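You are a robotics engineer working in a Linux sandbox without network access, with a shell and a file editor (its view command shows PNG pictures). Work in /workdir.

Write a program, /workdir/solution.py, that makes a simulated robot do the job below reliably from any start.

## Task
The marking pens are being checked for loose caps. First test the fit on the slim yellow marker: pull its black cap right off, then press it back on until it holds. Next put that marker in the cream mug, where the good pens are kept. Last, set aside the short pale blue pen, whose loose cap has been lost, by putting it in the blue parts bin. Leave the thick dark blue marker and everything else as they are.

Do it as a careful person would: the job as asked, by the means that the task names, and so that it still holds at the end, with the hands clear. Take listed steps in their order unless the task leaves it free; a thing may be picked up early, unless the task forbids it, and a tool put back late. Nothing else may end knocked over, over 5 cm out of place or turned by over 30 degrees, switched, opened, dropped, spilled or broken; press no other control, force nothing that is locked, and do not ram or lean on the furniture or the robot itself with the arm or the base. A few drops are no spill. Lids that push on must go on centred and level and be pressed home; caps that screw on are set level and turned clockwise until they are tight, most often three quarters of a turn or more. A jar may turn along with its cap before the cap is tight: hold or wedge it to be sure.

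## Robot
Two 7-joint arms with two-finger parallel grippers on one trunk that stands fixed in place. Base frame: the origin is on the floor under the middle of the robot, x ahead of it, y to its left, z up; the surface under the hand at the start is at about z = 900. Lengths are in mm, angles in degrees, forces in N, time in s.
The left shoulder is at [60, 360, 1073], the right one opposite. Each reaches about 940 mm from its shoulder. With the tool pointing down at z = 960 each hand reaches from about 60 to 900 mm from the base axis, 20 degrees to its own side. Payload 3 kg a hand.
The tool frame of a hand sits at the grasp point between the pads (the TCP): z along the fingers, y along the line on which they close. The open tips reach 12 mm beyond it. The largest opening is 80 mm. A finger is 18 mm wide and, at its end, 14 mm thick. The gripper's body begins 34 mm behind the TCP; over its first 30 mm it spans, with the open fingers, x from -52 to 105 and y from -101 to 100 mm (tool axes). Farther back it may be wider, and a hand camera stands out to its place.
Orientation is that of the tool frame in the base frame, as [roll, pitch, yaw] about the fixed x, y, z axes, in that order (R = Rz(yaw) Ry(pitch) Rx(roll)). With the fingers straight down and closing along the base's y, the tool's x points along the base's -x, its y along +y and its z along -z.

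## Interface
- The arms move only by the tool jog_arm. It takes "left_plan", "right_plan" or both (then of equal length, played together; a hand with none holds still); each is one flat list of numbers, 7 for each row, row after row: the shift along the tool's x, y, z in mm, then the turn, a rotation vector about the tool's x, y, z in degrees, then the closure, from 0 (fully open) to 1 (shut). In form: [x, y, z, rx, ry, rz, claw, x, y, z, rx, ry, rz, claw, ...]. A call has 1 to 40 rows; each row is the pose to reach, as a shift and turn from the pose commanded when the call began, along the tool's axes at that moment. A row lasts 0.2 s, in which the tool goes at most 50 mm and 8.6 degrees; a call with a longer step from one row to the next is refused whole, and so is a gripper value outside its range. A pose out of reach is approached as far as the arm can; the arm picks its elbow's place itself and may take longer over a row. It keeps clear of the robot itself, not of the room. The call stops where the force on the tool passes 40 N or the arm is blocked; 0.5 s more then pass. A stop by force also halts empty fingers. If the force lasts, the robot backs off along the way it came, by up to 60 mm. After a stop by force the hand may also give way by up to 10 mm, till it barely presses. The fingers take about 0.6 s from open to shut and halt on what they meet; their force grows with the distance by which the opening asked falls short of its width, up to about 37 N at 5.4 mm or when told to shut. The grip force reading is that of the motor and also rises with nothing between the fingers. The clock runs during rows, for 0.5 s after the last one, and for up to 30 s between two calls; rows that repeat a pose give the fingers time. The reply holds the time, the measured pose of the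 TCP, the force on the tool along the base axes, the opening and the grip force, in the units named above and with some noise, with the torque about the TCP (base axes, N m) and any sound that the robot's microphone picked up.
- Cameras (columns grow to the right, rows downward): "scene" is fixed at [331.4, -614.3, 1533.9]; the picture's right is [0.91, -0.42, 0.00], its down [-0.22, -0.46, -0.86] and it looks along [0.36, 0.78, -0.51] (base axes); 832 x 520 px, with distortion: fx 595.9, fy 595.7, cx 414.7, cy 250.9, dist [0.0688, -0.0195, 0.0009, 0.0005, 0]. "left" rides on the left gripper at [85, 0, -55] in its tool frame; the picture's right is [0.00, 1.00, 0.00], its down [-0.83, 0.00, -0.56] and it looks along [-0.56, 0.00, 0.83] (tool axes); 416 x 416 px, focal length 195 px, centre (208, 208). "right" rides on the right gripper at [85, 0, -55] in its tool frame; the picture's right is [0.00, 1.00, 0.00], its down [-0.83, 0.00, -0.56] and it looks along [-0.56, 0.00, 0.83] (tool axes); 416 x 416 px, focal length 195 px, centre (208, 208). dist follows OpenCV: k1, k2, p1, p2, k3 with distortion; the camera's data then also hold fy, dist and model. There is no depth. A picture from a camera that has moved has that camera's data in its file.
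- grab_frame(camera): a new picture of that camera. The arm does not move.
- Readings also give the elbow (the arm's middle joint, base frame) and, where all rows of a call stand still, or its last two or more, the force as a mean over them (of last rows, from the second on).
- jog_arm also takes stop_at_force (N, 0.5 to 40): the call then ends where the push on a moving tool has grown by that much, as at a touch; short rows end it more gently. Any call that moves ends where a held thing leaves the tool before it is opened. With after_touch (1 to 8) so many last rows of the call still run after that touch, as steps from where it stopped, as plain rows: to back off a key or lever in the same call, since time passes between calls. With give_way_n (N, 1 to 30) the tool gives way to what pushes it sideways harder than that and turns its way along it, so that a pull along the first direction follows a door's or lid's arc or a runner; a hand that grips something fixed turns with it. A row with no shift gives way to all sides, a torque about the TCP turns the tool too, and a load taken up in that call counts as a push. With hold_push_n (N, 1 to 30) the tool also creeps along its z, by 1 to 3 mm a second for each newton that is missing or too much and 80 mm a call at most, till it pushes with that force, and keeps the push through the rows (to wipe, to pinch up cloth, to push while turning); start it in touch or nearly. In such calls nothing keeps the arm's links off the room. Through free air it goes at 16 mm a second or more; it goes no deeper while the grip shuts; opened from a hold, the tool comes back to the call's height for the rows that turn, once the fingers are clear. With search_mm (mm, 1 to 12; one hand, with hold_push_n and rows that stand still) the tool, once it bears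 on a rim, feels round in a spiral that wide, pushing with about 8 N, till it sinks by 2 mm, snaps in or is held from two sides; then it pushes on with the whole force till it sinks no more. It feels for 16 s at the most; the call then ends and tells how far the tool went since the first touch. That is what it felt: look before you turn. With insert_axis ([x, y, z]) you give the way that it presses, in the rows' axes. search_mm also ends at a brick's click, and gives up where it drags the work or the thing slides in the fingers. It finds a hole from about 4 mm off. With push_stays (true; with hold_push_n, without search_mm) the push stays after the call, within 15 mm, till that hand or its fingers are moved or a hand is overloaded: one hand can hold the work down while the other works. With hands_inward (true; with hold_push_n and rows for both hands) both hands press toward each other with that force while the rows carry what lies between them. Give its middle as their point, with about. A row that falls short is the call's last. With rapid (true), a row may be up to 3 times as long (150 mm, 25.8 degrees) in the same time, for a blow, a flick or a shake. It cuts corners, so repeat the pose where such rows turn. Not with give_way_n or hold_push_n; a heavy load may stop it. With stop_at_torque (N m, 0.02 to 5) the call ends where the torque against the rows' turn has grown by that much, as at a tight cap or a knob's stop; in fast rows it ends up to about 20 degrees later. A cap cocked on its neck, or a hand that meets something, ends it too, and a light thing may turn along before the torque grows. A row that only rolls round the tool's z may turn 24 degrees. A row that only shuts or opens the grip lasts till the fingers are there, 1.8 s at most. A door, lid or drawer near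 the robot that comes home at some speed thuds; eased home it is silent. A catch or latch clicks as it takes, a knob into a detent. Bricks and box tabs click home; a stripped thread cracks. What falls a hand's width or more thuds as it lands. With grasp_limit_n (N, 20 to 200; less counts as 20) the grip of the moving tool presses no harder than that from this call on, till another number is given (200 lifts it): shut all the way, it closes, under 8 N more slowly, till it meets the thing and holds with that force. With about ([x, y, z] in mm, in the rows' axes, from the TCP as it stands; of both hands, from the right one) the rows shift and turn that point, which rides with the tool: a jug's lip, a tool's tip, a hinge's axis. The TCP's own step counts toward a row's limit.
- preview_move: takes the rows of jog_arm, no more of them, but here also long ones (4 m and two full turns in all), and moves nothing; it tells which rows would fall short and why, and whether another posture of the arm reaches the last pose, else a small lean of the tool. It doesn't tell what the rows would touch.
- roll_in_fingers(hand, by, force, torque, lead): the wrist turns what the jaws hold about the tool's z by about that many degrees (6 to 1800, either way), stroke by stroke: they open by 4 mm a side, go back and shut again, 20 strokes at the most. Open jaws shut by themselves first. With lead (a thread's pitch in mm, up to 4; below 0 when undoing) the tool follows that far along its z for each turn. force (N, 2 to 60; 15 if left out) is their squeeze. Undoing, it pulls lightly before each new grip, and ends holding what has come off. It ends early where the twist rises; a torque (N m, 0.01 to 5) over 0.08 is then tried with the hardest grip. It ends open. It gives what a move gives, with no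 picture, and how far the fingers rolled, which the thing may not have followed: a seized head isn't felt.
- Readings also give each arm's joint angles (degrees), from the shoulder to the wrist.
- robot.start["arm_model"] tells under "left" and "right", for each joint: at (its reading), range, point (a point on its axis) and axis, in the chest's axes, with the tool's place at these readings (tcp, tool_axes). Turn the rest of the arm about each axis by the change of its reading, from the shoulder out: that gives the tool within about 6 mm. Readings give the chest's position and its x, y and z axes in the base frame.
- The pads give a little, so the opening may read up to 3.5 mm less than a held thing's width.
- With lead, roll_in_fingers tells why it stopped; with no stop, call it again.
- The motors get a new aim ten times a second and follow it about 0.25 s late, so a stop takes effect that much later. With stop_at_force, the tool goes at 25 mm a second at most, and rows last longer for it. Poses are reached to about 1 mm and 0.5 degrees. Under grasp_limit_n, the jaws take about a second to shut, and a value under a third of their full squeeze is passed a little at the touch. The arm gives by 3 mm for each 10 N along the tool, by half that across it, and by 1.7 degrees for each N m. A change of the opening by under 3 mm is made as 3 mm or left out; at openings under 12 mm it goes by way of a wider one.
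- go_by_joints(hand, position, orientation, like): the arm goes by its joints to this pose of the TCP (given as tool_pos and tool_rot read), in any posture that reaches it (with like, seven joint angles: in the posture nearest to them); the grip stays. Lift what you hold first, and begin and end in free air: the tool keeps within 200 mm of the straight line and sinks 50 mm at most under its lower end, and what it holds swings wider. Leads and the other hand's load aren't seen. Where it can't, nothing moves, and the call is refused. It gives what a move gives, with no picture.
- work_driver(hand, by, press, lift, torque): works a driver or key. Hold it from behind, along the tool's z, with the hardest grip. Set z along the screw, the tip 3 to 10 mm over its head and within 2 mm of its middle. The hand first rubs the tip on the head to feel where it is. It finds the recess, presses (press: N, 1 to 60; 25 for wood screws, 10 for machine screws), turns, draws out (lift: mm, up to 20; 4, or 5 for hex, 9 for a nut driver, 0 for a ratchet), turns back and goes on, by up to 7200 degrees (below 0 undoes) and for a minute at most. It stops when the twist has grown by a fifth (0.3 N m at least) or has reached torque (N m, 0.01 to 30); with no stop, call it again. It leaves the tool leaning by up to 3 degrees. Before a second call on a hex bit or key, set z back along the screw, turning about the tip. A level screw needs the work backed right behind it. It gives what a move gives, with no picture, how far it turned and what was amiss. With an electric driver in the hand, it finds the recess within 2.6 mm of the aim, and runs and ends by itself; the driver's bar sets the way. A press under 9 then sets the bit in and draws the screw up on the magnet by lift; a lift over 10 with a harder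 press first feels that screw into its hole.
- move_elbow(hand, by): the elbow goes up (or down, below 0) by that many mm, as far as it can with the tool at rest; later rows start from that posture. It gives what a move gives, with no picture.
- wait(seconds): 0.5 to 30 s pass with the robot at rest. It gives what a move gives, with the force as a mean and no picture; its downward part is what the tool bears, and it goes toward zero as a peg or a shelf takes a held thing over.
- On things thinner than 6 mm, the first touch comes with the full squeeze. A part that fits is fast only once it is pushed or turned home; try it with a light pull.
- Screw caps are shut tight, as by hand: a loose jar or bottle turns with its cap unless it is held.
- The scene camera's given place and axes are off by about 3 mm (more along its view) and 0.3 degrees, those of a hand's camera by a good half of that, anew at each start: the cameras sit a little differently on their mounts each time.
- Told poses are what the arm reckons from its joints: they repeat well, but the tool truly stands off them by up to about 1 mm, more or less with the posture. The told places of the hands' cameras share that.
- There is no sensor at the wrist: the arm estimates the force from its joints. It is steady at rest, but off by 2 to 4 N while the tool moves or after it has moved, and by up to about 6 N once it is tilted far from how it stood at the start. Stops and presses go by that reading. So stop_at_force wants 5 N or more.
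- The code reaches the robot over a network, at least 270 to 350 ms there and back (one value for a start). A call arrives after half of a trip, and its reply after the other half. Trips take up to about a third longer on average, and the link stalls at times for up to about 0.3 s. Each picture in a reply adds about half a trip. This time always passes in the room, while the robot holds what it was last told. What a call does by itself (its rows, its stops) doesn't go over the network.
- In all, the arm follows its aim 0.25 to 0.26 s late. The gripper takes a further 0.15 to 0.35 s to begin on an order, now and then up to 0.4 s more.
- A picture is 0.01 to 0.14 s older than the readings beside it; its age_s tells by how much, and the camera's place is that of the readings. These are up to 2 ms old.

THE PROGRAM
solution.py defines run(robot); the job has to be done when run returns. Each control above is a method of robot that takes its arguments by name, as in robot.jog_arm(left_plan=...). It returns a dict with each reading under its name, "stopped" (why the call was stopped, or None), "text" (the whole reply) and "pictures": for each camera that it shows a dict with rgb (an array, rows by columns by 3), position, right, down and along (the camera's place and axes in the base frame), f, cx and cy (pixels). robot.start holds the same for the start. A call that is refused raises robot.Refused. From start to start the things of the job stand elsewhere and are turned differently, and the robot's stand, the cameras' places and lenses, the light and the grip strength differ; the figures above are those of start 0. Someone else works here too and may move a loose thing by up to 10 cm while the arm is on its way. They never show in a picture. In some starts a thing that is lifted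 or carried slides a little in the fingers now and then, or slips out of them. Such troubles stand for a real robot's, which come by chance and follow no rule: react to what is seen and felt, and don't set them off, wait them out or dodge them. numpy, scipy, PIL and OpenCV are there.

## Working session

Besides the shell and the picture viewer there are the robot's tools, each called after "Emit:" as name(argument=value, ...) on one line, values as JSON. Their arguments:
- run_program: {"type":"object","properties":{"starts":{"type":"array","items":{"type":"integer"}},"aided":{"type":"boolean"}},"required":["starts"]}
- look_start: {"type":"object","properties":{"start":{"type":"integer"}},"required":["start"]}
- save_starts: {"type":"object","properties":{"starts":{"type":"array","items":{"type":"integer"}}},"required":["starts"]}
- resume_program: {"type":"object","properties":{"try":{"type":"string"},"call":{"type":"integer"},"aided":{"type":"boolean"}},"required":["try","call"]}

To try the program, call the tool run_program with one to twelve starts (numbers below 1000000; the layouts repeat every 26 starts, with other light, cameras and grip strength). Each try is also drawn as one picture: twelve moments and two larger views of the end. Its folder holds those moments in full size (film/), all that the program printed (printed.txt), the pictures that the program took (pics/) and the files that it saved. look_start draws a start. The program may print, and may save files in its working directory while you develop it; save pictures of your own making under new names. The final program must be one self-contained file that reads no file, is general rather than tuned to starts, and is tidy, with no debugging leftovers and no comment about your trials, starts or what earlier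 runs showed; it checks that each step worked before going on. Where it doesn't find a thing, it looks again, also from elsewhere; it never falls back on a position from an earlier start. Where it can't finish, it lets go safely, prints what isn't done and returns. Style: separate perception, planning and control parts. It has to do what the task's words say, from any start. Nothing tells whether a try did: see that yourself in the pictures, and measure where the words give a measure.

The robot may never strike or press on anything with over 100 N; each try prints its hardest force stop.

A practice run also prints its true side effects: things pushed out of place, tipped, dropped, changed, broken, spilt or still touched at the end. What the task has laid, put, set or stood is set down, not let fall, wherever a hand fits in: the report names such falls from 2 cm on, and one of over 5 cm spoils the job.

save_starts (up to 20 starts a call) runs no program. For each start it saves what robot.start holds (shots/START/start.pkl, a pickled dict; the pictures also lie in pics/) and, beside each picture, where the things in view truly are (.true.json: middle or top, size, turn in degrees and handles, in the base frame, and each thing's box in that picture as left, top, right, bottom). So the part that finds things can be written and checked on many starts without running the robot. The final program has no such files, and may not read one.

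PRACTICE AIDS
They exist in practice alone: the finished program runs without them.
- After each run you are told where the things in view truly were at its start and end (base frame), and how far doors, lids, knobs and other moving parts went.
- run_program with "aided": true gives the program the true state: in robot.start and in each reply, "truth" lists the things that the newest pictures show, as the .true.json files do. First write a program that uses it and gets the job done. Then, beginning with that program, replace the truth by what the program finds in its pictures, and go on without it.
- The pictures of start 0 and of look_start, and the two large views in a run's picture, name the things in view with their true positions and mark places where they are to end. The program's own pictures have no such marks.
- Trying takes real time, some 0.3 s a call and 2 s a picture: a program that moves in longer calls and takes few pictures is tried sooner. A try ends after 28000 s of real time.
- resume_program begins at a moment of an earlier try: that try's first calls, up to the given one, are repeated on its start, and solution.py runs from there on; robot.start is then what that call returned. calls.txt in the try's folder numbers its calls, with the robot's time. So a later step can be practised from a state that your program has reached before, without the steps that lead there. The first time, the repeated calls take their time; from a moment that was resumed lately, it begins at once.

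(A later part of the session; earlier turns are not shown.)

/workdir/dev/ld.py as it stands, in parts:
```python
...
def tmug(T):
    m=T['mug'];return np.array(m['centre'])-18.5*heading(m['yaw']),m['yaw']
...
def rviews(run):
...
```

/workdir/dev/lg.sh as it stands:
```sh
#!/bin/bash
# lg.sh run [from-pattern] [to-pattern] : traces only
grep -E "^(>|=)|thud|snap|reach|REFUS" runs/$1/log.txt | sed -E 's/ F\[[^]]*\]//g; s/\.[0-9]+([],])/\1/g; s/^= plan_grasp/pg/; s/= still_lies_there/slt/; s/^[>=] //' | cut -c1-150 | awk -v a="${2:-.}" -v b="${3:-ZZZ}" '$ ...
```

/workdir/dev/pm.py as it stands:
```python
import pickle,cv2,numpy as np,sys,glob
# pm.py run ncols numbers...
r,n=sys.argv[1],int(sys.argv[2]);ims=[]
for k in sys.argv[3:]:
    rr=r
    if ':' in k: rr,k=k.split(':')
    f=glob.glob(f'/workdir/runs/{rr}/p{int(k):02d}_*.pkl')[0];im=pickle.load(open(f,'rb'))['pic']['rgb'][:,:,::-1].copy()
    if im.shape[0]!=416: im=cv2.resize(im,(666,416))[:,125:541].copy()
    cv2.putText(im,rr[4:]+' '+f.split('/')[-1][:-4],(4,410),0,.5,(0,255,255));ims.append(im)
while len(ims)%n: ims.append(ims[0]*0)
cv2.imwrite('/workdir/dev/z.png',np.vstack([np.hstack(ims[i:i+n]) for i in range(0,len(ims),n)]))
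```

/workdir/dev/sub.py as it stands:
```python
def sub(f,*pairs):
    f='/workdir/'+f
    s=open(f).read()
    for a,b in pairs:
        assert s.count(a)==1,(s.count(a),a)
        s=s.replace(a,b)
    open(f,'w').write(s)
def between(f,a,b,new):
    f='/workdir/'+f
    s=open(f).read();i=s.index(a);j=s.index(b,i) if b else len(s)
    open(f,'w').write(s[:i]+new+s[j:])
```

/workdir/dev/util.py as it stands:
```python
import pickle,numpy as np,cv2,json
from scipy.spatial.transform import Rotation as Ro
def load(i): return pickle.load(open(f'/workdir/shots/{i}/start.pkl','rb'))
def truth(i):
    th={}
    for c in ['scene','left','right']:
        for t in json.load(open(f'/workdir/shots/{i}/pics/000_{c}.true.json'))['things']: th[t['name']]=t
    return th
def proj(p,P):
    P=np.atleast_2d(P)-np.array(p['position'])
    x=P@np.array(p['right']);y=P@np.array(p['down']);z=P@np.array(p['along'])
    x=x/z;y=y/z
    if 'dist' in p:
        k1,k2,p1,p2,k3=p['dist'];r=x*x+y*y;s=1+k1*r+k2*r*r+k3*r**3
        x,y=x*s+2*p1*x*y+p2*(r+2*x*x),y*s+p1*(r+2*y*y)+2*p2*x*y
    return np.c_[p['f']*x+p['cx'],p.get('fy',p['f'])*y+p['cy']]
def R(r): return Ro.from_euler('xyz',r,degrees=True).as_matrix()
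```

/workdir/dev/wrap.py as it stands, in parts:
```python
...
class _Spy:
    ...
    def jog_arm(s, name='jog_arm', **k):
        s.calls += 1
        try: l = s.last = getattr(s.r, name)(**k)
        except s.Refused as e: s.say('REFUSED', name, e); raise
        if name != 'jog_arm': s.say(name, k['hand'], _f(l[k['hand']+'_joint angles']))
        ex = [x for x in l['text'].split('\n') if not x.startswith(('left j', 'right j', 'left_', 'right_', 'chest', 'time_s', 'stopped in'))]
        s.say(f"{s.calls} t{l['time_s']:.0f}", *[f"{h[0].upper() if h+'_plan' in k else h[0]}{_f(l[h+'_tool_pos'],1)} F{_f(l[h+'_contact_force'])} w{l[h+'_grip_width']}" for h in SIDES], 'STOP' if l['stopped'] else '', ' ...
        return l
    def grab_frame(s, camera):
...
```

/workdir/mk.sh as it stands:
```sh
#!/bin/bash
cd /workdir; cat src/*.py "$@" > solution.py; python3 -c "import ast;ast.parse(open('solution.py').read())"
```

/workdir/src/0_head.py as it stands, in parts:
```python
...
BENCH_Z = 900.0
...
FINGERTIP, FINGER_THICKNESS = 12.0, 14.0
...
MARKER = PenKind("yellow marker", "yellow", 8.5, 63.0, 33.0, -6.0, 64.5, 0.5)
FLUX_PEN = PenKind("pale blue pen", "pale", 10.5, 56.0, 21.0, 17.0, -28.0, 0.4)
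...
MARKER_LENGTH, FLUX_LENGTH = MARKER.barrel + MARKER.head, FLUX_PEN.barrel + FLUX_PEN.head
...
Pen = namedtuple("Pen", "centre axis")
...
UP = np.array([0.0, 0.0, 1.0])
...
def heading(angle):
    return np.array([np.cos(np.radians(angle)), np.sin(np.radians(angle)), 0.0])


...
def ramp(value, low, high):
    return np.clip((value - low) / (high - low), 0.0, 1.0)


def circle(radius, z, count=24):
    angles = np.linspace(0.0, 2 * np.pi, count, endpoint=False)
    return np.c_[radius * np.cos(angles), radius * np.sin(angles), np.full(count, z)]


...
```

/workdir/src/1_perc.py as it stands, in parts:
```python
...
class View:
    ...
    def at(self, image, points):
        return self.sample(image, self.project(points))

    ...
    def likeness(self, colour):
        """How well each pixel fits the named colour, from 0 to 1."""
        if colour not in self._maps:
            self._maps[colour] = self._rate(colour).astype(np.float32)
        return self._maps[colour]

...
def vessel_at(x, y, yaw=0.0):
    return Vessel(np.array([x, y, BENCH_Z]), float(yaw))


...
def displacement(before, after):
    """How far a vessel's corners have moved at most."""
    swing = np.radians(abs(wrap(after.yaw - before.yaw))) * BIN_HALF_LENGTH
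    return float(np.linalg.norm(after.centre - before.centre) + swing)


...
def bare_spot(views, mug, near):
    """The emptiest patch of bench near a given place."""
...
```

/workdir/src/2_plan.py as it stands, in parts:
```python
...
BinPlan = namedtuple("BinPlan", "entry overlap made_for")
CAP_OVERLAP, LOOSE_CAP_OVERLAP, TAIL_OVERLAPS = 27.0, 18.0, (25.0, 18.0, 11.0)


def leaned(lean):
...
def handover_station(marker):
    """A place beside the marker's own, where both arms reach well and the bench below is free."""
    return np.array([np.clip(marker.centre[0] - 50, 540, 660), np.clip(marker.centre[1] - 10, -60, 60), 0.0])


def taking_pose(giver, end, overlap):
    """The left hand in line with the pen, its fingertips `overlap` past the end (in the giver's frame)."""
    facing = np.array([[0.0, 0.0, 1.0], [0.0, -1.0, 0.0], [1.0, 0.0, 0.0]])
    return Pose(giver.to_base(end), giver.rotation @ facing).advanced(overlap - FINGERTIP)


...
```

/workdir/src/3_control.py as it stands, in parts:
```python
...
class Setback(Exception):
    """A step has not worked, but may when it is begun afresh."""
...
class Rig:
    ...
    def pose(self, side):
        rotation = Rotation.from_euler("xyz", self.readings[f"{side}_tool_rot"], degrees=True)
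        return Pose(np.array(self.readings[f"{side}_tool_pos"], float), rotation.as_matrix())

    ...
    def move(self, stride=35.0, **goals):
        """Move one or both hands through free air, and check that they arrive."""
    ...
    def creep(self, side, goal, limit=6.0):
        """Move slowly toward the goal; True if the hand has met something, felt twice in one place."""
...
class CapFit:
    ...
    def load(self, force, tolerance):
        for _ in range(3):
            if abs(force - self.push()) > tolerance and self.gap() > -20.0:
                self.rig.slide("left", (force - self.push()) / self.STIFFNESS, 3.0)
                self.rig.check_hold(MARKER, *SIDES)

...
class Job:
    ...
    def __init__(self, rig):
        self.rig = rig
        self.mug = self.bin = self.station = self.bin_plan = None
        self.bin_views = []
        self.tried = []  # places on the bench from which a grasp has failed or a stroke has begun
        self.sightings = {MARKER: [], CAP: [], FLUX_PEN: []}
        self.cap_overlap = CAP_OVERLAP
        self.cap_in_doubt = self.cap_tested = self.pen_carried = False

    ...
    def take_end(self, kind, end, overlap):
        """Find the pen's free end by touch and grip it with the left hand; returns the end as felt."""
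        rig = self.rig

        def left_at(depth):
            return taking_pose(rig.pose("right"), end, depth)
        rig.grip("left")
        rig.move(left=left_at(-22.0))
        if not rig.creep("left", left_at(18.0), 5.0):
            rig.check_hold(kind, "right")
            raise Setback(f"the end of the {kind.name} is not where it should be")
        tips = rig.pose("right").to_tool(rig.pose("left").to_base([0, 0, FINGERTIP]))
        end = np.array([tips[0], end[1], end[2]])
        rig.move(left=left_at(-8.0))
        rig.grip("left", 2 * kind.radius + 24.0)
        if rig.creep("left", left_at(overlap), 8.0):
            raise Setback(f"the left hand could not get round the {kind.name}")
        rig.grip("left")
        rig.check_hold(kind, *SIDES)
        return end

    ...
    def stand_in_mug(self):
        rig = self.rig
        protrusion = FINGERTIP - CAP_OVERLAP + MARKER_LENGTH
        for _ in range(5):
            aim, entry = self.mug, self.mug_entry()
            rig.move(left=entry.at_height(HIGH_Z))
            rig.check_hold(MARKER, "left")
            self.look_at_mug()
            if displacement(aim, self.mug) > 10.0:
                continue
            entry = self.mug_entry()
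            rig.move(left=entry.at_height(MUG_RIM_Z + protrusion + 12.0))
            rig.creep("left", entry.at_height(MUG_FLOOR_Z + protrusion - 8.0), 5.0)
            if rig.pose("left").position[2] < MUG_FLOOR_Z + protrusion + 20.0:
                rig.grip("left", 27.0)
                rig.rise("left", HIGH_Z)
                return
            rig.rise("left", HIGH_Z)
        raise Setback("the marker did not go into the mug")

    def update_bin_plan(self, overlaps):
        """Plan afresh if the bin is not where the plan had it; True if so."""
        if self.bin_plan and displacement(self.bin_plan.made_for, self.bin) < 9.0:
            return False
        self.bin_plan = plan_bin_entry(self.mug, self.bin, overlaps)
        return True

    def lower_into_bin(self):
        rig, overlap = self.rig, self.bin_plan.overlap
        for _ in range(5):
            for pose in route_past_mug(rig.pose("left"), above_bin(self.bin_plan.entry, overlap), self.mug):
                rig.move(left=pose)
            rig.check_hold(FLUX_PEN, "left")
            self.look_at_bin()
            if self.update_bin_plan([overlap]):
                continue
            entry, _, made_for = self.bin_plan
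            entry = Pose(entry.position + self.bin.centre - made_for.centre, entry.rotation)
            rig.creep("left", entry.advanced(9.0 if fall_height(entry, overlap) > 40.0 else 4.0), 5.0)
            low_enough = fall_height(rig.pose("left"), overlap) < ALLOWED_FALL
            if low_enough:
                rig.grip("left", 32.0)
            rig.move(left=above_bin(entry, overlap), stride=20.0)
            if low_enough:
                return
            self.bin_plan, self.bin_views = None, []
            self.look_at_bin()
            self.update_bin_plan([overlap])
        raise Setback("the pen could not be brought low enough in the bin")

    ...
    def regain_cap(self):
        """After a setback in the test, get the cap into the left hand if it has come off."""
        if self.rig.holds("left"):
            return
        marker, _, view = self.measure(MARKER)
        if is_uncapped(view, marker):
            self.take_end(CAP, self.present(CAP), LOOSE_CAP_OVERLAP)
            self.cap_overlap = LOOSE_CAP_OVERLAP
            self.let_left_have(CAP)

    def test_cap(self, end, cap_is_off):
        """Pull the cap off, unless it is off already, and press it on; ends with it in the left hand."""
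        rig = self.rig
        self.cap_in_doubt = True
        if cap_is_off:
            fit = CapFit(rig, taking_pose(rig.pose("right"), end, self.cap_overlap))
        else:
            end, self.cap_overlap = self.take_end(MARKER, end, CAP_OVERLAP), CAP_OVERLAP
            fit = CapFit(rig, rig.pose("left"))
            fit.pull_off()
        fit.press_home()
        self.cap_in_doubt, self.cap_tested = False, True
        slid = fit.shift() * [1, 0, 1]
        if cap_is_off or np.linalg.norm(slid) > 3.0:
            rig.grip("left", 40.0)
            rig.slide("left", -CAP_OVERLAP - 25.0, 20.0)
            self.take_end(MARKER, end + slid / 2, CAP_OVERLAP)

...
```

```bash
cd /workdir; cat > solution.py <<'E'
import numpy as np
from scipy.spatial.transform import Rotation as Ro
def show(n,l):
    R=Ro.from_euler('xyz',l['right_tool_rot'],degrees=True).as_matrix()
    print(n,'left in right',((np.array(l['left_tool_pos'])-l['right_tool_pos'])@R).round(1),'F',l['left_contact_force'],l['right_contact_force'],'w',l['left_grip_width'],l['right_grip_width'],l['stopped'])
def run(robot):
    show('start',robot.start); print(robot.start['right_joint angles'],robot.start['left_joint angles'])
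    for c in ('scene','left','right'): robot.grab_frame(camera=c)
    c=1-45/80
    for k in range(6):
        show(k,robot.jog_arm(right_plan=[0,0,-5,0,0,0,c,0,0,-10,0,0,0,c]))
E
```

```text
(no output)
```

Emit:
resume_program(try="039_start120", call=157)

```text
start 120: the program ran to its end; ended at 323 s after 9 calls; force stops 0; side effects: glue stick is still touched; picture: runs/040_start120/film.png
truly, at the start (base frame, mm): bullet marker middle [660.0, 68.0, 908.0], turned -90.0 degrees; mug middle [628.0, 203.0, 947.0], turned -1.0 degrees; flux pen middle [582.0, -79.0, 910.0], turned -67.0 degrees; parts bin middle [869.0, 143.0, 962.0], turned -75.0 degrees; paint marker cap middle [605.0, 323.0, 912.0], turned -136.0 degrees; paint marker middle [567.0, 299.0, 912.0], turned -91.0 degrees; kitchen scale tare button middle [714.0, -185.0, 919.0], slid to -0.0 (shut 0.0, open 2.0); spray bottle trigger middle [933.0, 510.0, 1125.0], turned to -0.0 degrees (shut 0.0, open 20.0); aluminium block middle [660.0, -290.0, 915.0], turned -90.0 degrees; sanding block middle [830.0, 320.0, 915.0], turned -85.0 degrees; sponge middle [800.0, 480.0, 916.0]
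truly, at the end (base frame, mm): bullet marker middle [608.0, 205.0, 951.0], turned 136.0 degrees; mug middle [628.0, 203.0, 947.0], turned -1.0 degrees; flux pen middle [598.0, 48.0, 1034.0], turned -89.0 degrees; parts bin middle [869.0, 143.0, 962.0], turned -75.0 degrees; bullet marker cap middle [608.0, 205.0, 986.0], turned 136.0 degrees; paint marker middle [567.0, 299.0, 912.0], turned -91.0 degrees; kitchen scale tare button middle [714.0, -185.0, 919.0], slid to -0.0 (shut 0.0, open 2.0); paint marker cap middle [605.0, 323.0, 912.0], turned -136.0 degrees; kitchen scale middle [800.0, -130.0, 909.0], turned -90.0 degrees; aluminium block middle [660.0, -290.0, 915.0], turned -90.0 degrees; sanding block middle [830.0, 320.0, 915.0], turned -85.0 degrees
truly, parts that move: kitchen scale tare button slides from 0 (shut) to 2 (open) mm: -0 at the start, -0 to -0 on the way, -0 at the end; spray bottle trigger turns from 0 (shut) to 20 (open) degrees: -0 at the start, -0 to -0 on the way, -0 at the end
start left in right [-21.1   2.1   3.1] F [-2.3, 1.6, 2.7] [4.0, -5.0, -0.7] w 23.0 45.1 None
[24.5, 16.5, 7.5, 109.2, 56.8, 43.5, -98.3] [12.5, 7.0, 7.6, 119.0, 56.1, 51.5, -105.7]
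0 left in right [-20.9  -0.6   8.1] F [1.3, 0.3, 6.7] [0.7, -2.4, -5.6] w 23.0 45.2 None
1 left in right [-20.9  -1.   18.6] F [2.1, 0.9, 8.4] [0.8, -1.0, -6.8] w 23.0 45.2 None
2 left in right [-16.8   0.4  33.1] F [1.2, -0.9, -0.6] [0.4, -0.7, 1.9] w 23.0 45.2 None
3 left in right [-18.3   0.1  42. ] F [1.1, -1.0, -0.5] [0.8, -1.4, 1.2] w 23.0 45.2 None
4 left in right [-17.8  -0.2  52.8] F [1.1, -1.1, -0.6] [1.0, -1.6, 1.5] w 23.0 45.2 None
5 left in right [-18.3   0.1  62.1] F [0.8, -1.1, -0.5] [0.2, -0.9, 2.2] w 23.0 45.2 None
```

```bash
cd /workdir; python3 - <<'E'
import sys; sys.path.insert(0,'dev')
from sub import *
sub('src/3_control.py',
("        self.cap_overlap = CAP_OVERLAP\n","        self.overlap = None  # how much of what the left hand holds lies between its fingers\n"),
("""        end = np.array([tips[0], end[1], end[2]])
        rig.move(left=left_at(-8.0))
""","""        end = np.array([tips[0], end[1], end[2]])
        self.overlap = min(overlap, -end[0] - FINGER_ROOM)
        rig.move(left=left_at(-8.0))
        if self.overlap < min(TAIL_OVERLAPS):
            raise Setback(f"too little of the {kind.name} sticks out of the right hand")
"""),
("""if rig.creep("left", left_at(overlap), 8.0):""","""if rig.creep("left", left_at(self.overlap), 8.0):"""),
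("protrusion = FINGERTIP - CAP_OVERLAP + MARKER_LENGTH","protrusion = FINGERTIP - self.overlap + MARKER_LENGTH"),
("""        \"\"\"Plan afresh if the bin is not where the plan had it; True if so.\"\"\"
        if self.bin_plan and displacement(self.bin_plan.made_for, self.bin) < 9.0:
            return False""","""        \"\"\"Plan afresh if the bin or the hold on the pen is not as the plan had it; True if so.\"\"\"
        plan = self.bin_plan
        if plan and plan.overlap in overlaps and displacement(plan.made_for, self.bin) < 9.0:
            return False"""),
("""        rig, overlap = self.rig, self.bin_plan.overlap
""","""        rig, overlap = self.rig, self.overlap
        self.update_bin_plan([overlap])
"""),
("""            self.cap_overlap = LOOSE_CAP_OVERLAP
""",""),
("""taking_pose(rig.pose("right"), end, self.cap_overlap))""","""taking_pose(rig.pose("right"), end, self.overlap))"""),
("""            end, self.cap_overlap = self.take_end(MARKER, end, CAP_OVERLAP), CAP_OVERLAP""","""            end = self.take_end(MARKER, end, CAP_OVERLAP)"""))
sub('src/2_plan.py',("""TAIL_OVERLAPS = 27.0, 18.0, (25.0, 18.0, 11.0)
""","""TAIL_OVERLAPS = 27.0, 18.0, (25.0, 18.0, 11.0)
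FINGER_ROOM = 14.0  # from the right hand's grasp point to the left fingertips
"""))
E
grep -n "cap_overlap" src/* dev/x*.py; cat dev/x7.py; cat > dev/x11.py <<'E'
def EXTRA(spy):
    # grasp the pale pen near its tail
    G = globals(); G['FLUX_PEN'] = FLUX_PEN._replace(grip=[6.0, -1.0][int(abs(spy.start['left_tool_pos'][0]) * 10) % 2])
    print('grip', FLUX_PEN.grip)
E
./mk.sh dev/wrap.py dev/x11.py
```

```text
def EXTRA(spy):
    # drop the cap or the barrel once, right after the pull; which one depends on the start
    pull = CapFit.pull_off; done = []
    mode = int(abs(spy.start['left_tool_pos'][0]) * 10) % len(DROP)
    def hooked(self):
        pull(self)
        if not done:
            done.append(1); print('drop', DROP[mode])
            for side in DROP[mode]: self.rig.grip(side, 40); self.rig.grip(side)
            self.rig.check_hold(MARKER, *SIDES)
    CapFit.pull_off = hooked
DROP = [['left'], ['right', 'left']]
```

Emit:
run_program(starts=[1,7,16], aided=true)

```text
start 1: the program ran to its end; ended at 195 s after 80 calls; force stops 0; side effects: none; picture: runs/041_start1/film.png
truly, at the start (base frame, mm): bullet marker middle [610.0, 18.0, 908.0], turned -90.0 degrees; mug middle [517.0, 141.0, 947.0], turned -175.0 degrees; flux pen middle [532.0, -129.0, 910.0], turned -67.0 degrees; parts bin middle [839.0, 43.0, 962.0], turned -68.0 degrees; kitchen scale tare button middle [664.0, -235.0, 919.0], slid to -0.0 (shut 0.0, open 2.0); aluminium block middle [610.0, -340.0, 915.0], turned -90.0 degrees; kitchen scale middle [750.0, -180.0, 909.0], turned -90.0 degrees; paint marker middle [517.0, 249.0, 912.0], turned -91.0 degrees; bullet marker cap middle [642.0, 33.0, 908.0], turned -134.0 degrees; paint marker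 cap middle [555.0, 273.0, 912.0], turned -136.0 degrees
truly, at the end (base frame, mm): bullet marker middle [535.0, 144.0, 951.0], turned 133.0 degrees; mug middle [517.0, 141.0, 947.0], turned -175.0 degrees; flux pen middle [848.0, 16.0, 914.0], turned 12.0 degrees; parts bin middle [839.0, 43.0, 962.0], turned -68.0 degrees; bullet marker cap middle [535.0, 144.0, 986.0], turned 133.0 degrees; paint marker middle [517.0, 249.0, 912.0], turned -91.0 degrees; paint marker cap middle [555.0, 273.0, 912.0], turned -136.0 degrees
truly, parts that move: kitchen scale tare button slides from 0 (shut) to 2 (open) mm: -0 at the start, -0 to -0 on the way, -0 at the end
grip 6.0
The job is done.
time 194.6 pics 13

start 7: the program ran to its end; ended at 312 s after 137 calls; force stops 0; side effects: none; picture: runs/041_start7/film.png
truly, at the start (base frame, mm): bullet marker middle [660.0, 18.0, 908.0], turned -90.0 degrees; mug middle [654.0, 372.0, 947.0], turned 5.0 degrees; flux pen middle [582.0, -129.0, 910.0], turned -67.0 degrees; parts bin middle [875.0, 36.0, 962.0], turned 99.0 degrees; kitchen scale tare button middle [714.0, -235.0, 919.0], slid to -0.0 (shut 0.0, open 2.0); paint marker middle [567.0, 249.0, 912.0], turned -91.0 degrees; aluminium block middle [660.0, -340.0, 915.0], turned -90.0 degrees; paint marker cap middle [605.0, 273.0, 912.0], turned -136.0 degrees; kitchen scale middle [800.0, -180.0, 909.0], turned -90.0 degrees; bullet marker cap middle [692.0, 33.0, 908.0], turned -134.0 degrees
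truly, at the end (base frame, mm): bullet marker middle [637.0, 372.0, 951.0], turned 135.0 degrees; mug middle [654.0, 372.0, 947.0], turned 5.0 degrees; flux pen middle [915.0, 73.0, 914.0], turned 67.0 degrees; parts bin middle [875.0, 36.0, 962.0], turned 99.0 degrees; bullet marker cap middle [637.0, 372.0, 986.0], turned 135.0 degrees; paint marker middle [567.0, 249.0, 912.0], turned -91.0 degrees; paint marker cap middle [605.0, 273.0, 912.0], turned -136.0 degrees
truly, parts that move: kitchen scale tare button slides from 0 (shut) to 2 (open) mm: -0 at the start, -0 to -0 on the way, -0 at the end; spray bottle trigger turns from 0 (shut) to 20 (open) degrees: -0 at the start, -0 to -0 on the way, -0 at the end; desk fan vanes turns from 0 (shut) to 180 (open) degrees: 0 at the start, 0 to 0 on the way, 0 at the end; desk fan speed dial turns from 0 (shut) to 120 (open) degrees: 0 at the start, 0 to 0 on the way, 0 at the end
grip -1.0
Setback: a move was stopped (stopped in row 1 (right hand): the held thing left the tool; the commanded pose is now the measured one).
Setback: a move was stopped (stopped in row 3 (left hand): the held thing left the tool; the commanded pose is now the measured one).
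The job is done.
time 311.3 pics 31

start 16: the program ran to its end; ended at 186 s after 81 calls; force stops 0; side effects: none; picture: runs/041_start16/film.png
truly, at the start (base frame, mm): bullet marker middle [660.0, 68.0, 908.0], turned -90.0 degrees; mug middle [628.0, 203.0, 947.0], turned -1.0 degrees; flux pen middle [582.0, -79.0, 910.0], turned -67.0 degrees; parts bin middle [869.0, 143.0, 962.0], turned -75.0 degrees; paint marker middle [567.0, 299.0, 912.0], turned -91.0 degrees; paint marker cap middle [605.0, 323.0, 912.0], turned -136.0 degrees; kitchen scale tare button middle [714.0, -185.0, 919.0], slid to -0.0 (shut 0.0, open 2.0); aluminium block middle [660.0, -290.0, 915.0], turned -90.0 degrees; bullet marker cap middle [692.0, 83.0, 908.0], turned -134.0 degrees; kitchen scale middle [800.0, -130.0, 909.0], turned -90.0 degrees
truly, at the end (base frame, mm): bullet marker middle [611.0, 203.0, 951.0], turned 124.0 degrees; mug middle [628.0, 203.0, 947.0], turned -1.0 degrees; flux pen middle [880.0, 168.0, 914.0], turned 166.0 degrees; parts bin middle [869.0, 143.0, 962.0], turned -75.0 degrees; bullet marker cap middle [611.0, 203.0, 986.0], turned 123.0 degrees; paint marker middle [567.0, 299.0, 912.0], turned -91.0 degrees; paint marker cap middle [605.0, 323.0, 912.0], turned -136.0 degrees
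truly, parts that move: kitchen scale tare button slides from 0 (shut) to 2 (open) mm: -0 at the start, -0 to -0 on the way, -0 at the end; spray bottle trigger turns from 0 (shut) to 20 (open) degrees: -0 at the start, -0 to -0 on the way, -0 at the end
grip -1.0
The job is done.
time 185.7 pics 13
```

```bash
cd /workdir; for r in 041_start1 041_start7 041_start16; do dev/lg.sh $r marker_in_mug | tr '|' '\n' | grep -E "plan_bin|thud|recover" | cut -c1-110 | paste -sd'|'; done; ./mk.sh dev/wrap.py dev/x7.py
```

```text
plan_bin_entry [845,75,962,-70,20,19] ov25.0 fall 25.3|plan_bin_entry [845,75,968,-70,22,21] ov16.574727810319555 fall 24.5|73 t174 L[817,49,1029] w0.0 r[439,-210,1320] w45.3 STOP heard: thud
plan_bin_entry [899,71,986,-79,26,-12] ov11.0 fall 37.0|56 t143 L[481,298,1258] w27.5 R[574,-135,1041] w0.0 STOP heard: thud|recover|91 t213 L[676,50,1120] w0.0 r[439,-209,1320] w45.4 STOP heard: thud|recover
plan_bin_entry [881,177,961,-73,22,18] ov25.0 fall 25.0|plan_bin_entry [886,177,966,-77,28,20] ov15.713176703580814 fall 23.3
```

Emit:
run_program(starts=[3,12,21,22], aided=true)

```text
start 3: the program ran to its end; ended at 446 s after 189 calls; force stops 0; side effects: none; picture: runs/042_start3/film.png
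truly, at the start (base frame, mm): bullet marker middle [610.0, -32.0, 908.0], turned -90.0 degrees; mug middle [677.0, 200.0, 947.0], turned 98.0 degrees; flux pen middle [532.0, -179.0, 910.0], turned -67.0 degrees; parts bin middle [850.0, 20.0, 962.0], turned -90.0 degrees; paint marker middle [517.0, 199.0, 912.0], turned -91.0 degrees; paint marker cap middle [555.0, 223.0, 912.0], turned -136.0 degrees; kitchen scale tare button middle [664.0, -285.0, 919.0], slid to -0.0 (shut 0.0, open 2.0)
truly, at the end (base frame, mm): bullet marker middle [677.0, 178.0, 951.0], turned 134.0 degrees; mug middle [677.0, 199.0, 947.0], turned 97.0 degrees; flux pen middle [886.0, 32.0, 914.0], turned -45.0 degrees; parts bin middle [850.0, 20.0, 962.0], turned -90.0 degrees; bullet marker cap middle [677.0, 178.0, 986.0], turned -34.0 degrees; paint marker cap middle [555.0, 223.0, 912.0], turned -136.0 degrees; paint marker middle [517.0, 199.0, 912.0], turned -91.0 degrees; spray bottle trigger middle [883.0, 410.0, 1125.0], turned to -0.0 degrees (shut 0.0, open 20.0); guide rail middle [580.0, 550.0, 907.0], turned -90.0 degrees; sponge middle [750.0, 380.0, 916.0]; desk fan vanes middle [787.0, 614.0, 1165.0], turned to 0.0 degrees (shut 0.0, open 180.0)
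truly, parts that move: kitchen scale tare button slides from 0 (shut) to 2 (open) mm: -0 at the start, -0 to -0 on the way, -0 at the end; spray bottle trigger turns from 0 (shut) to 20 (open) degrees: -0 at the start, -0 to -0 on the way, -0 at the end; desk fan vanes turns from 0 (shut) to 180 (open) degrees: 0 at the start, 0 to 0 on the way, 0 at the end; desk fan speed dial turns from 0 (shut) to 120 (open) degrees: 0 at the start, 0 to 0 on the way, 0 at the end
drop ['left']
Setback: the yellow marker has slipped out of the left hand.
The job is done.
time 446.1 pics 42

start 12: the program ran to its end; ended at 319 s after 137 calls; force stops 0; side effects: none; picture: runs/042_start12/film.png
truly, at the start (base frame, mm): bullet marker middle [660.0, 18.0, 908.0], turned -90.0 degrees; mug middle [666.0, 389.0, 947.0], turned 4.0 degrees; flux pen middle [582.0, -129.0, 910.0], turned -67.0 degrees; parts bin middle [887.0, 47.0, 962.0], turned -74.0 degrees; paint marker middle [567.0, 249.0, 912.0], turned -91.0 degrees; paint marker cap middle [605.0, 273.0, 912.0], turned -136.0 degrees; kitchen scale tare button middle [714.0, -235.0, 919.0], slid to -0.0 (shut 0.0, open 2.0); aluminium block middle [660.0, -340.0, 915.0], turned -90.0 degrees; bullet marker cap middle [692.0, 33.0, 908.0], turned -134.0 degrees; kitchen scale middle [800.0, -180.0, 909.0], turned -90.0 degrees; sponge middle [800.0, 430.0, 916.0]; guide rail middle [630.0, 600.0, 907.0], turned -90.0 degrees; spray bottle trigger middle [933.0, 460.0, 1125.0], turned to -0.0 degrees (shut 0.0, open 20.0)
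truly, at the end (base frame, mm): bullet marker middle [615.0, 13.0, 908.0], turned -60.0 degrees; mug middle [666.0, 389.0, 947.0], turned 4.0 degrees; flux pen middle [582.0, -129.0, 910.0], turned -67.0 degrees; parts bin middle [887.0, 47.0, 962.0], turned -74.0 degrees; paint marker middle [567.0, 249.0, 912.0], turned -91.0 degrees; paint marker cap middle [605.0, 273.0, 912.0], turned -136.0 degrees
truly, parts that move: kitchen scale tare button slides from 0 (shut) to 2 (open) mm: -0 at the start, -0 to -0 on the way, -0 at the end; spray bottle trigger turns from 0 (shut) to 20 (open) degrees: -0 at the start, -0 to -0 on the way, -0 at the end; desk fan vanes turns from 0 (shut) to 180 (open) degrees: 0 at the start, 0 to 0 on the way, 0 at the end; desk fan speed dial turns from 0 (shut) to 120 (open) degrees: 0 at the start, 0 to 0 on the way, 0 at the end
Setback: a move was stopped (stopped in row 5 (right hand): the held thing left the tool; the commanded pose is now the measured one).
drop ['left']
Setback: the yellow marker has slipped out of the left hand.
Stopping, because the marker's cap is nowhere to be seen.
Not done: test the marker's cap and put the marker in the mug; put the pale blue pen in the bin.
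time 318.7 pics 53

start 21: the program ran to its end; ended at 521 s after 214 calls; force stops 0; side effects: none; picture: runs/042_start21/film.png
truly, at the start (base frame, mm): bullet marker middle [710.0, 68.0, 908.0], turned -90.0 degrees; mug middle [694.0, 440.0, 947.0], turned -116.0 degrees; flux pen middle [632.0, -79.0, 910.0], turned -67.0 degrees; parts bin middle [902.0, 100.0, 962.0], turned 2.0 degrees; paint marker middle [617.0, 299.0, 912.0], turned -91.0 degrees; paint marker cap middle [655.0, 323.0, 912.0], turned -136.0 degrees; aluminium block middle [710.0, -290.0, 915.0], turned -90.0 degrees; kitchen scale tare button middle [764.0, -185.0, 919.0], slid to -0.0 (shut 0.0, open 2.0)
truly, at the end (base frame, mm): bullet marker middle [703.0, 459.0, 951.0], turned 134.0 degrees; mug middle [694.0, 440.0, 947.0], turned -116.0 degrees; flux pen middle [894.0, 82.0, 914.0], turned 55.0 degrees; parts bin middle [902.0, 100.0, 962.0], turned 2.0 degrees; paint marker middle [617.0, 299.0, 912.0], turned -91.0 degrees; bullet marker cap middle [703.0, 459.0, 986.0], turned -31.0 degrees; paint marker cap middle [655.0, 323.0, 912.0], turned -136.0 degrees
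truly, parts that move: kitchen scale tare button slides from 0 (shut) to 2 (open) mm: -0 at the start, -0 to -0 on the way, -0 at the end; spray bottle trigger turns from 0 (shut) to 20 (open) degrees: -0 at the start, -0 to -0 on the way, -0 at the end; desk fan vanes turns from 0 (shut) to 180 (open) degrees: 0 at the start, 0 to 0 on the way, 0 at the end; desk fan speed dial turns from 0 (shut) to 120 (open) degrees: 0 at the start, 0 to 0 on the way, 0 at the end
drop ['left']
Setback: the yellow marker has slipped out of the left hand.
Setback: a move was stopped (stopped in row 14 (right hand): the held thing left the tool; the commanded pose is now the measured one).
The job is done.
time 520.4 pics 50

start 22: the program ran to its end; ended at 478 s after 200 calls; force stops 0; side effects: none; picture: runs/042_start22/film.png
truly, at the start (base frame, mm): bullet marker middle [610.0, 68.0, 908.0], turned -90.0 degrees; mug middle [591.0, 448.0, 947.0], turned -148.0 degrees; flux pen middle [532.0, -79.0, 910.0], turned -67.0 degrees; parts bin middle [850.0, 120.0, 962.0], turned -90.0 degrees; kitchen scale tare button middle [664.0, -185.0, 919.0], slid to -0.0 (shut 0.0, open 2.0); aluminium block middle [610.0, -290.0, 915.0], turned -90.0 degrees; paint marker middle [517.0, 299.0, 912.0], turned -91.0 degrees; paint marker cap middle [555.0, 323.0, 912.0], turned -136.0 degrees; kitchen scale middle [750.0, -130.0, 909.0], turned -90.0 degrees; bullet marker cap middle [642.0, 83.0, 908.0], turned -134.0 degrees
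truly, at the end (base frame, mm): bullet marker middle [608.0, 461.0, 951.0], turned 135.0 degrees; mug middle [591.0, 448.0, 947.0], turned -148.0 degrees; flux pen middle [897.0, 130.0, 914.0], turned -66.0 degrees; parts bin middle [850.0, 120.0, 962.0], turned -90.0 degrees; bullet marker cap middle [608.0, 461.0, 986.0], turned 148.0 degrees; paint marker middle [517.0, 299.0, 912.0], turned -91.0 degrees; paint marker cap middle [555.0, 323.0, 912.0], turned -136.0 degrees; aluminium block middle [610.0, -290.0, 915.0], turned -90.0 degrees
truly, parts that move: kitchen scale tare button slides from 0 (shut) to 2 (open) mm: -0 at the start, -0 to -0 on the way, -0 at the end; spray bottle trigger turns from 0 (shut) to 20 (open) degrees: -0 at the start, -0 to -0 on the way, -0 at the end; desk fan vanes turns from 0 (shut) to 180 (open) degrees: 0 at the start, 0 to 0 on the way, 0 at the end; desk fan speed dial turns from 0 (shut) to 120 (open) degrees: 0 at the start, 0 to 0 on the way, 0 at the end
drop ['right', 'left']
Setback: the yellow marker has slipped out of the left hand.
The job is done.
time 477.7 pics 41
```

```bash
cd /workdir; python3 - <<'E'
import pickle,glob
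for f in sorted(glob.glob('runs/042_start12/p*.pkl')):
    d=pickle.load(open(f,'rb'));t={x['name']:x for x in d['truth'] or []}
    if 'bullet marker cap' in t: print(f.split('/')[-1][:-4],t['bullet marker cap']['centre'],end='; ')
E
echo; dev/lg.sh 042_start12 pull_off | cut -c1-700; python3 dev/pm.py 042_start12 4 19 20 21 24
```

```text
p01_left [692.0, 33.0, 908.0]; p02_right [692.0, 33.0, 908.0]; p03_right [692.0, 33.0, 908.0]; p10_right [666.0, 28.0, 908.0]; p11_right [666.0, 28.0, 908.0]; p12_scene [600.0, 162.0, 908.0]; p13_left [600.0, 162.0, 908.0]; p14_right [600.0, 162.0, 908.0]; p15_scene [600.0, 162.0, 908.0]; p16_left [600.0, 162.0, 908.0]; p17_right [600.0, 162.0, 908.0]; p18_scene [600.0, 162.0, 908.0]; p19_left [600.0, 162.0, 908.0]; p20_right [600.0, 162.0, 908.0]; p21_right [600.0, 162.0, 908.0]; p22_scene [600.0, 162.0, 908.0]; p23_left [600.0, 162.0, 908.0]; p24_right [600.0, 162.0, 908.0]; p25_left [600.0, 162.0, 908.0]; p26_left [600.0, 162.0, 908.0]; p27_left [600.0, 162.0, 908.0]; p28_left [600.0, 162.0, 908.0]; p29_scene [597.0, 163.0, 1039.0]; p30_right [597.0, 163.0, 1039.0]; p31_right [642.0, -111.0, 908.0]; p35_right [642.0, -111.0, 908.0]; p39_scene [642.0, -111.0, 908.0]; p40_left [642.0, -111.0, 908.0]; p41_right [642.0, -111.0, 908.0]; p42_scene [642.0, -111.0, 908.0]; p43_left [642.0, -111.0, 908.0]; p44_right [642.0, -111.0, 908.0]; p45_scene [642.0, -111.0, 908.0]; p46_left [642.0, -111.0, 908.0]; p47_right [642.0, -111.0, 908.0]; p48_scene [642.0, -111.0, 908.0]; p49_left [642.0, -111.0, 908.0]; p50_right [642.0, -111.0, 908.0]; p51_scene [642.0, -111.0, 908.0]; p52_left [642.0, -111.0, 908.0]; p53_right [642.0, -111.0, 908.0]; 
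pull_off|45 t90 L[597,87,1122] w40.0 r[598,1,1043] w18.1  heard: thud|recover|clear_hands|set_down|regain_cap|measure|pg right [598,1,913,29] 35 True pen [603,4]|pg right [599,1,913,30] 35 True pen [604,4]|is_uncapped True|present|measure|pg left [601,179,913,-94] 35 False pen [600,163]|pg right [597,144,913,86] 35 True pen [598,160]|mouth_area 51.51 axis 87|mouth_area 164.58 axis -93|pg left [599,176,913,-93] 35 False pen [598,160]|try_grasp|slt True|set_down|measure|pg right [627,-116,913,0] 35 True pen [643,-116]|pg right [656,-107,913,171] 35 True pen [640,-105]|clear_hands
```

View /workdir/dev/z.png

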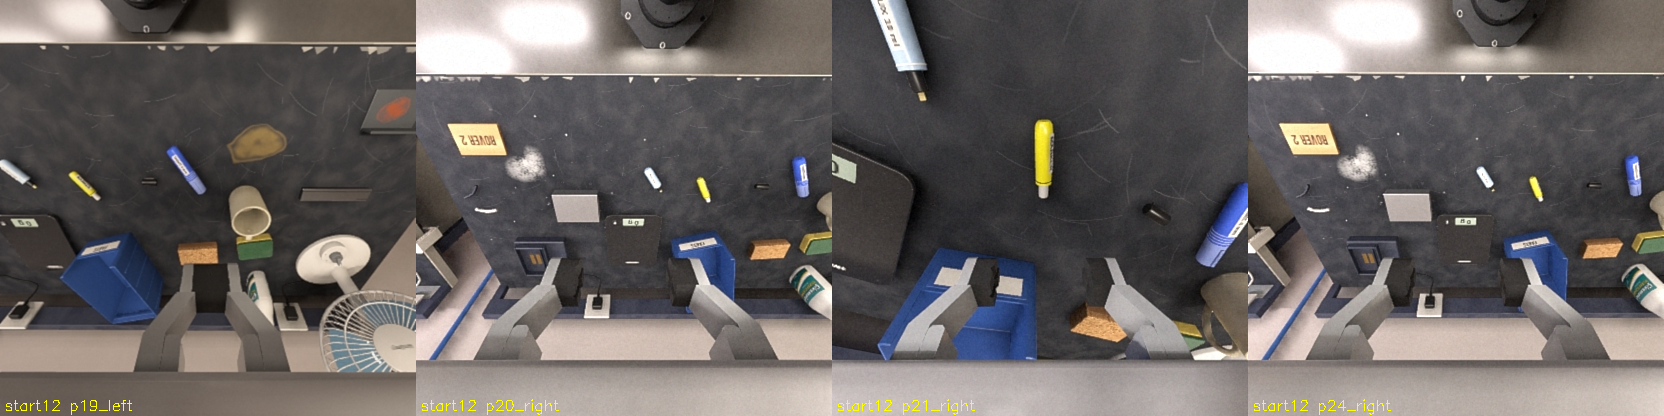

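```bash
cd /workdir; cat > dev/t43.py <<'E'
exec(open('/workdir/dev/ld.py').read())
import os,re
from multiprocessing import Pool
def spot2(views, mug, near, wb):
    patch = np.vstack([circle(radius, BENCH_Z) for radius in range(8, 90, 8)])
    plains = [view.free * (np.abs(np.log((view.value + 1) / view.bench_level)) < 0.5) for view in views]
    blacks = [view.free * (view.likeness("black") > 0.7) for view in views]
    def clutter(spot):
        plain = np.max([view.at(image, patch + spot) for view, image in zip(views, plains)], axis=0)
        black = np.mean([view.at(image, patch + spot) for view, image in zip(views, blacks)], axis=0)
        return (1 - plain + wb * black).mean() + np.linalg.norm(spot - near) / 8000 + ramp(np.linalg.norm((mug.centre - spot)[:2]), 210, 140)
    return min((near + [x, y, 0.0] for x in range(-90, 41, 15) for y in range(-120, 61, 15)), key=clutter)
def one(run):
    L=open(f'runs/{run}/log.txt').read().split('\n');out=[];V=None
    for k,l in enumerate(L):
        if l!='> set_down': continue
        names=[]
        for m in L[k-1::-1]:
            if 'PIC' in m: names.append(m.split()[2])
            elif not m.startswith('='): break
        if len(names)<2: continue
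        V=V or {v.name:v for v in rviews(run)};vs=[V[n] for n in names[::-1]]
        T=truth(int(run.split('start')[1])%26);st=handover_station(Pen(np.array(T['bullet marker']['centre'])-12*heading(24),UP))
        S={}
        for n in names: S.update({t['name']:t for t in pickle.load(open(f'runs/{run}/{n}.pkl','rb'))['truth'] or []})
        if 'mug' not in S: continue
        c,y=tmug(S);mug=vessel_at(*c[:2],y)
        obs=[t['centre'] for n,t in S.items() if ('marker' in n or 'flux' in n) and t['centre'][2]<940]
        out.append([min([np.linalg.norm((s-o)[:2]) for o in obs],default=200) for s in (bare_spot(vs,mug,st),spot2(vs,mug,st,0),spot2(vs,mug,st,1))])
    return out
runs=[r for r in sorted(os.listdir('runs')) if r>'02' and os.path.exists(f'runs/{r}/log.txt') and '> set_down' in open(f'runs/{r}/log.txt').read()]
with Pool(2) as P: R=np.array(sum(P.map(one,runs,1),[]))
print(len(R));print(np.sort(R,axis=0)[:12].T.round())
E
time python3 dev/t43.py
```

```text
58
[[49. 49. 49. 63. 67. 74. 74. 74. 74. 78. 78. 84.]
 [49. 67. 74. 74. 74. 74. 74. 78. 84. 84. 88. 90.]
 [49. 65. 67. 74. 74. 78. 78. 84. 84. 84. 88. 90.]]
real	0m58.549s
user	1m23.601s
sys	0m26.216s
```

```bash
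cd /workdir; python3 - <<'E'
import sys; sys.path.insert(0,'dev')
from sub import *
between('src/1_perc.py',"def bare_spot(",None,'''def bare_spot(views, mug, near):
    """The emptiest patch of bench near a given place; one view that shows a point bare will do."""
    patch = np.vstack([circle(radius, BENCH_Z) for radius in range(8, 100, 8)])
    weights = 110.0 - np.hypot(patch[:, 0], patch[:, 1])
    maps = [(view, view.free * (np.abs(np.log((view.value + 1) / view.bench_level)) < 0.5),
             view.free * (view.likeness("black") > 0.7)) for view in views]

    def clutter(spot):
        bare = np.max([view.at(plain, patch + spot) for view, plain, _ in maps], axis=0)
        dark = np.mean([view.at(black, patch + spot) for view, _, black in maps], axis=0)
        return np.average(1 - bare + dark, weights=weights) + np.linalg.norm(spot - near) / 12000 \\
            + ramp(np.linalg.norm((mug.centre - spot)[:2]), 210, 140)
    return min((near + [x, y, 0.0] for x in range(-90, 41, 15) for y in range(-120, 61, 15)), key=clutter)
''')
E
python3 dev/t43.py; tail -3 src/1_perc.py | cat -A | cut -c1-60; head -3 src/2_plan.py | cat -A | cut -c1-40
```

```text
58
[[ 49.  67.  74.  74.  78.  78.  84.  84.  84.  84.  90. 101.]
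 [ 49.  67.  74.  74.  74.  74.  74.  78.  84.  84.  88.  90.]
 [ 49.  65.  67.  74.  74.  78.  78.  84.  84.  84.  88.  90.]]
        return np.average(1 - bare + dark, weights=weights) 
            + ramp(np.linalg.norm((mug.centre - spot)[:2]), 
    return min((near + [x, y, 0.0] for x in range(-90, 41, 1
$
# ======================================
# Planning$
```

```bash
cd /workdir; echo >> src/1_perc.py; ./mk.sh; grep -n -B3 -E "^# (Geometry|Perception|Planning|Control|The job)" solution.py | cut -c1-40 | paste -sd'|'; awk 'length>110{print FILENAME": "FNR}' solution.py; ./mk.sh dev/wrap.py
```

```text
50-Vessel = namedtuple("Vessel", "centre|51-|52-# ===================================|53:# Geometry|--|129-|130-|131-# ==================================|132:# Perception|--|650-|651-|652-# ==================================|653:# Planning|--|1031-|1032-|1033-# =================================|1034:# Control|--|1256-|1257-|1258-# =================================|1259:# The job
```

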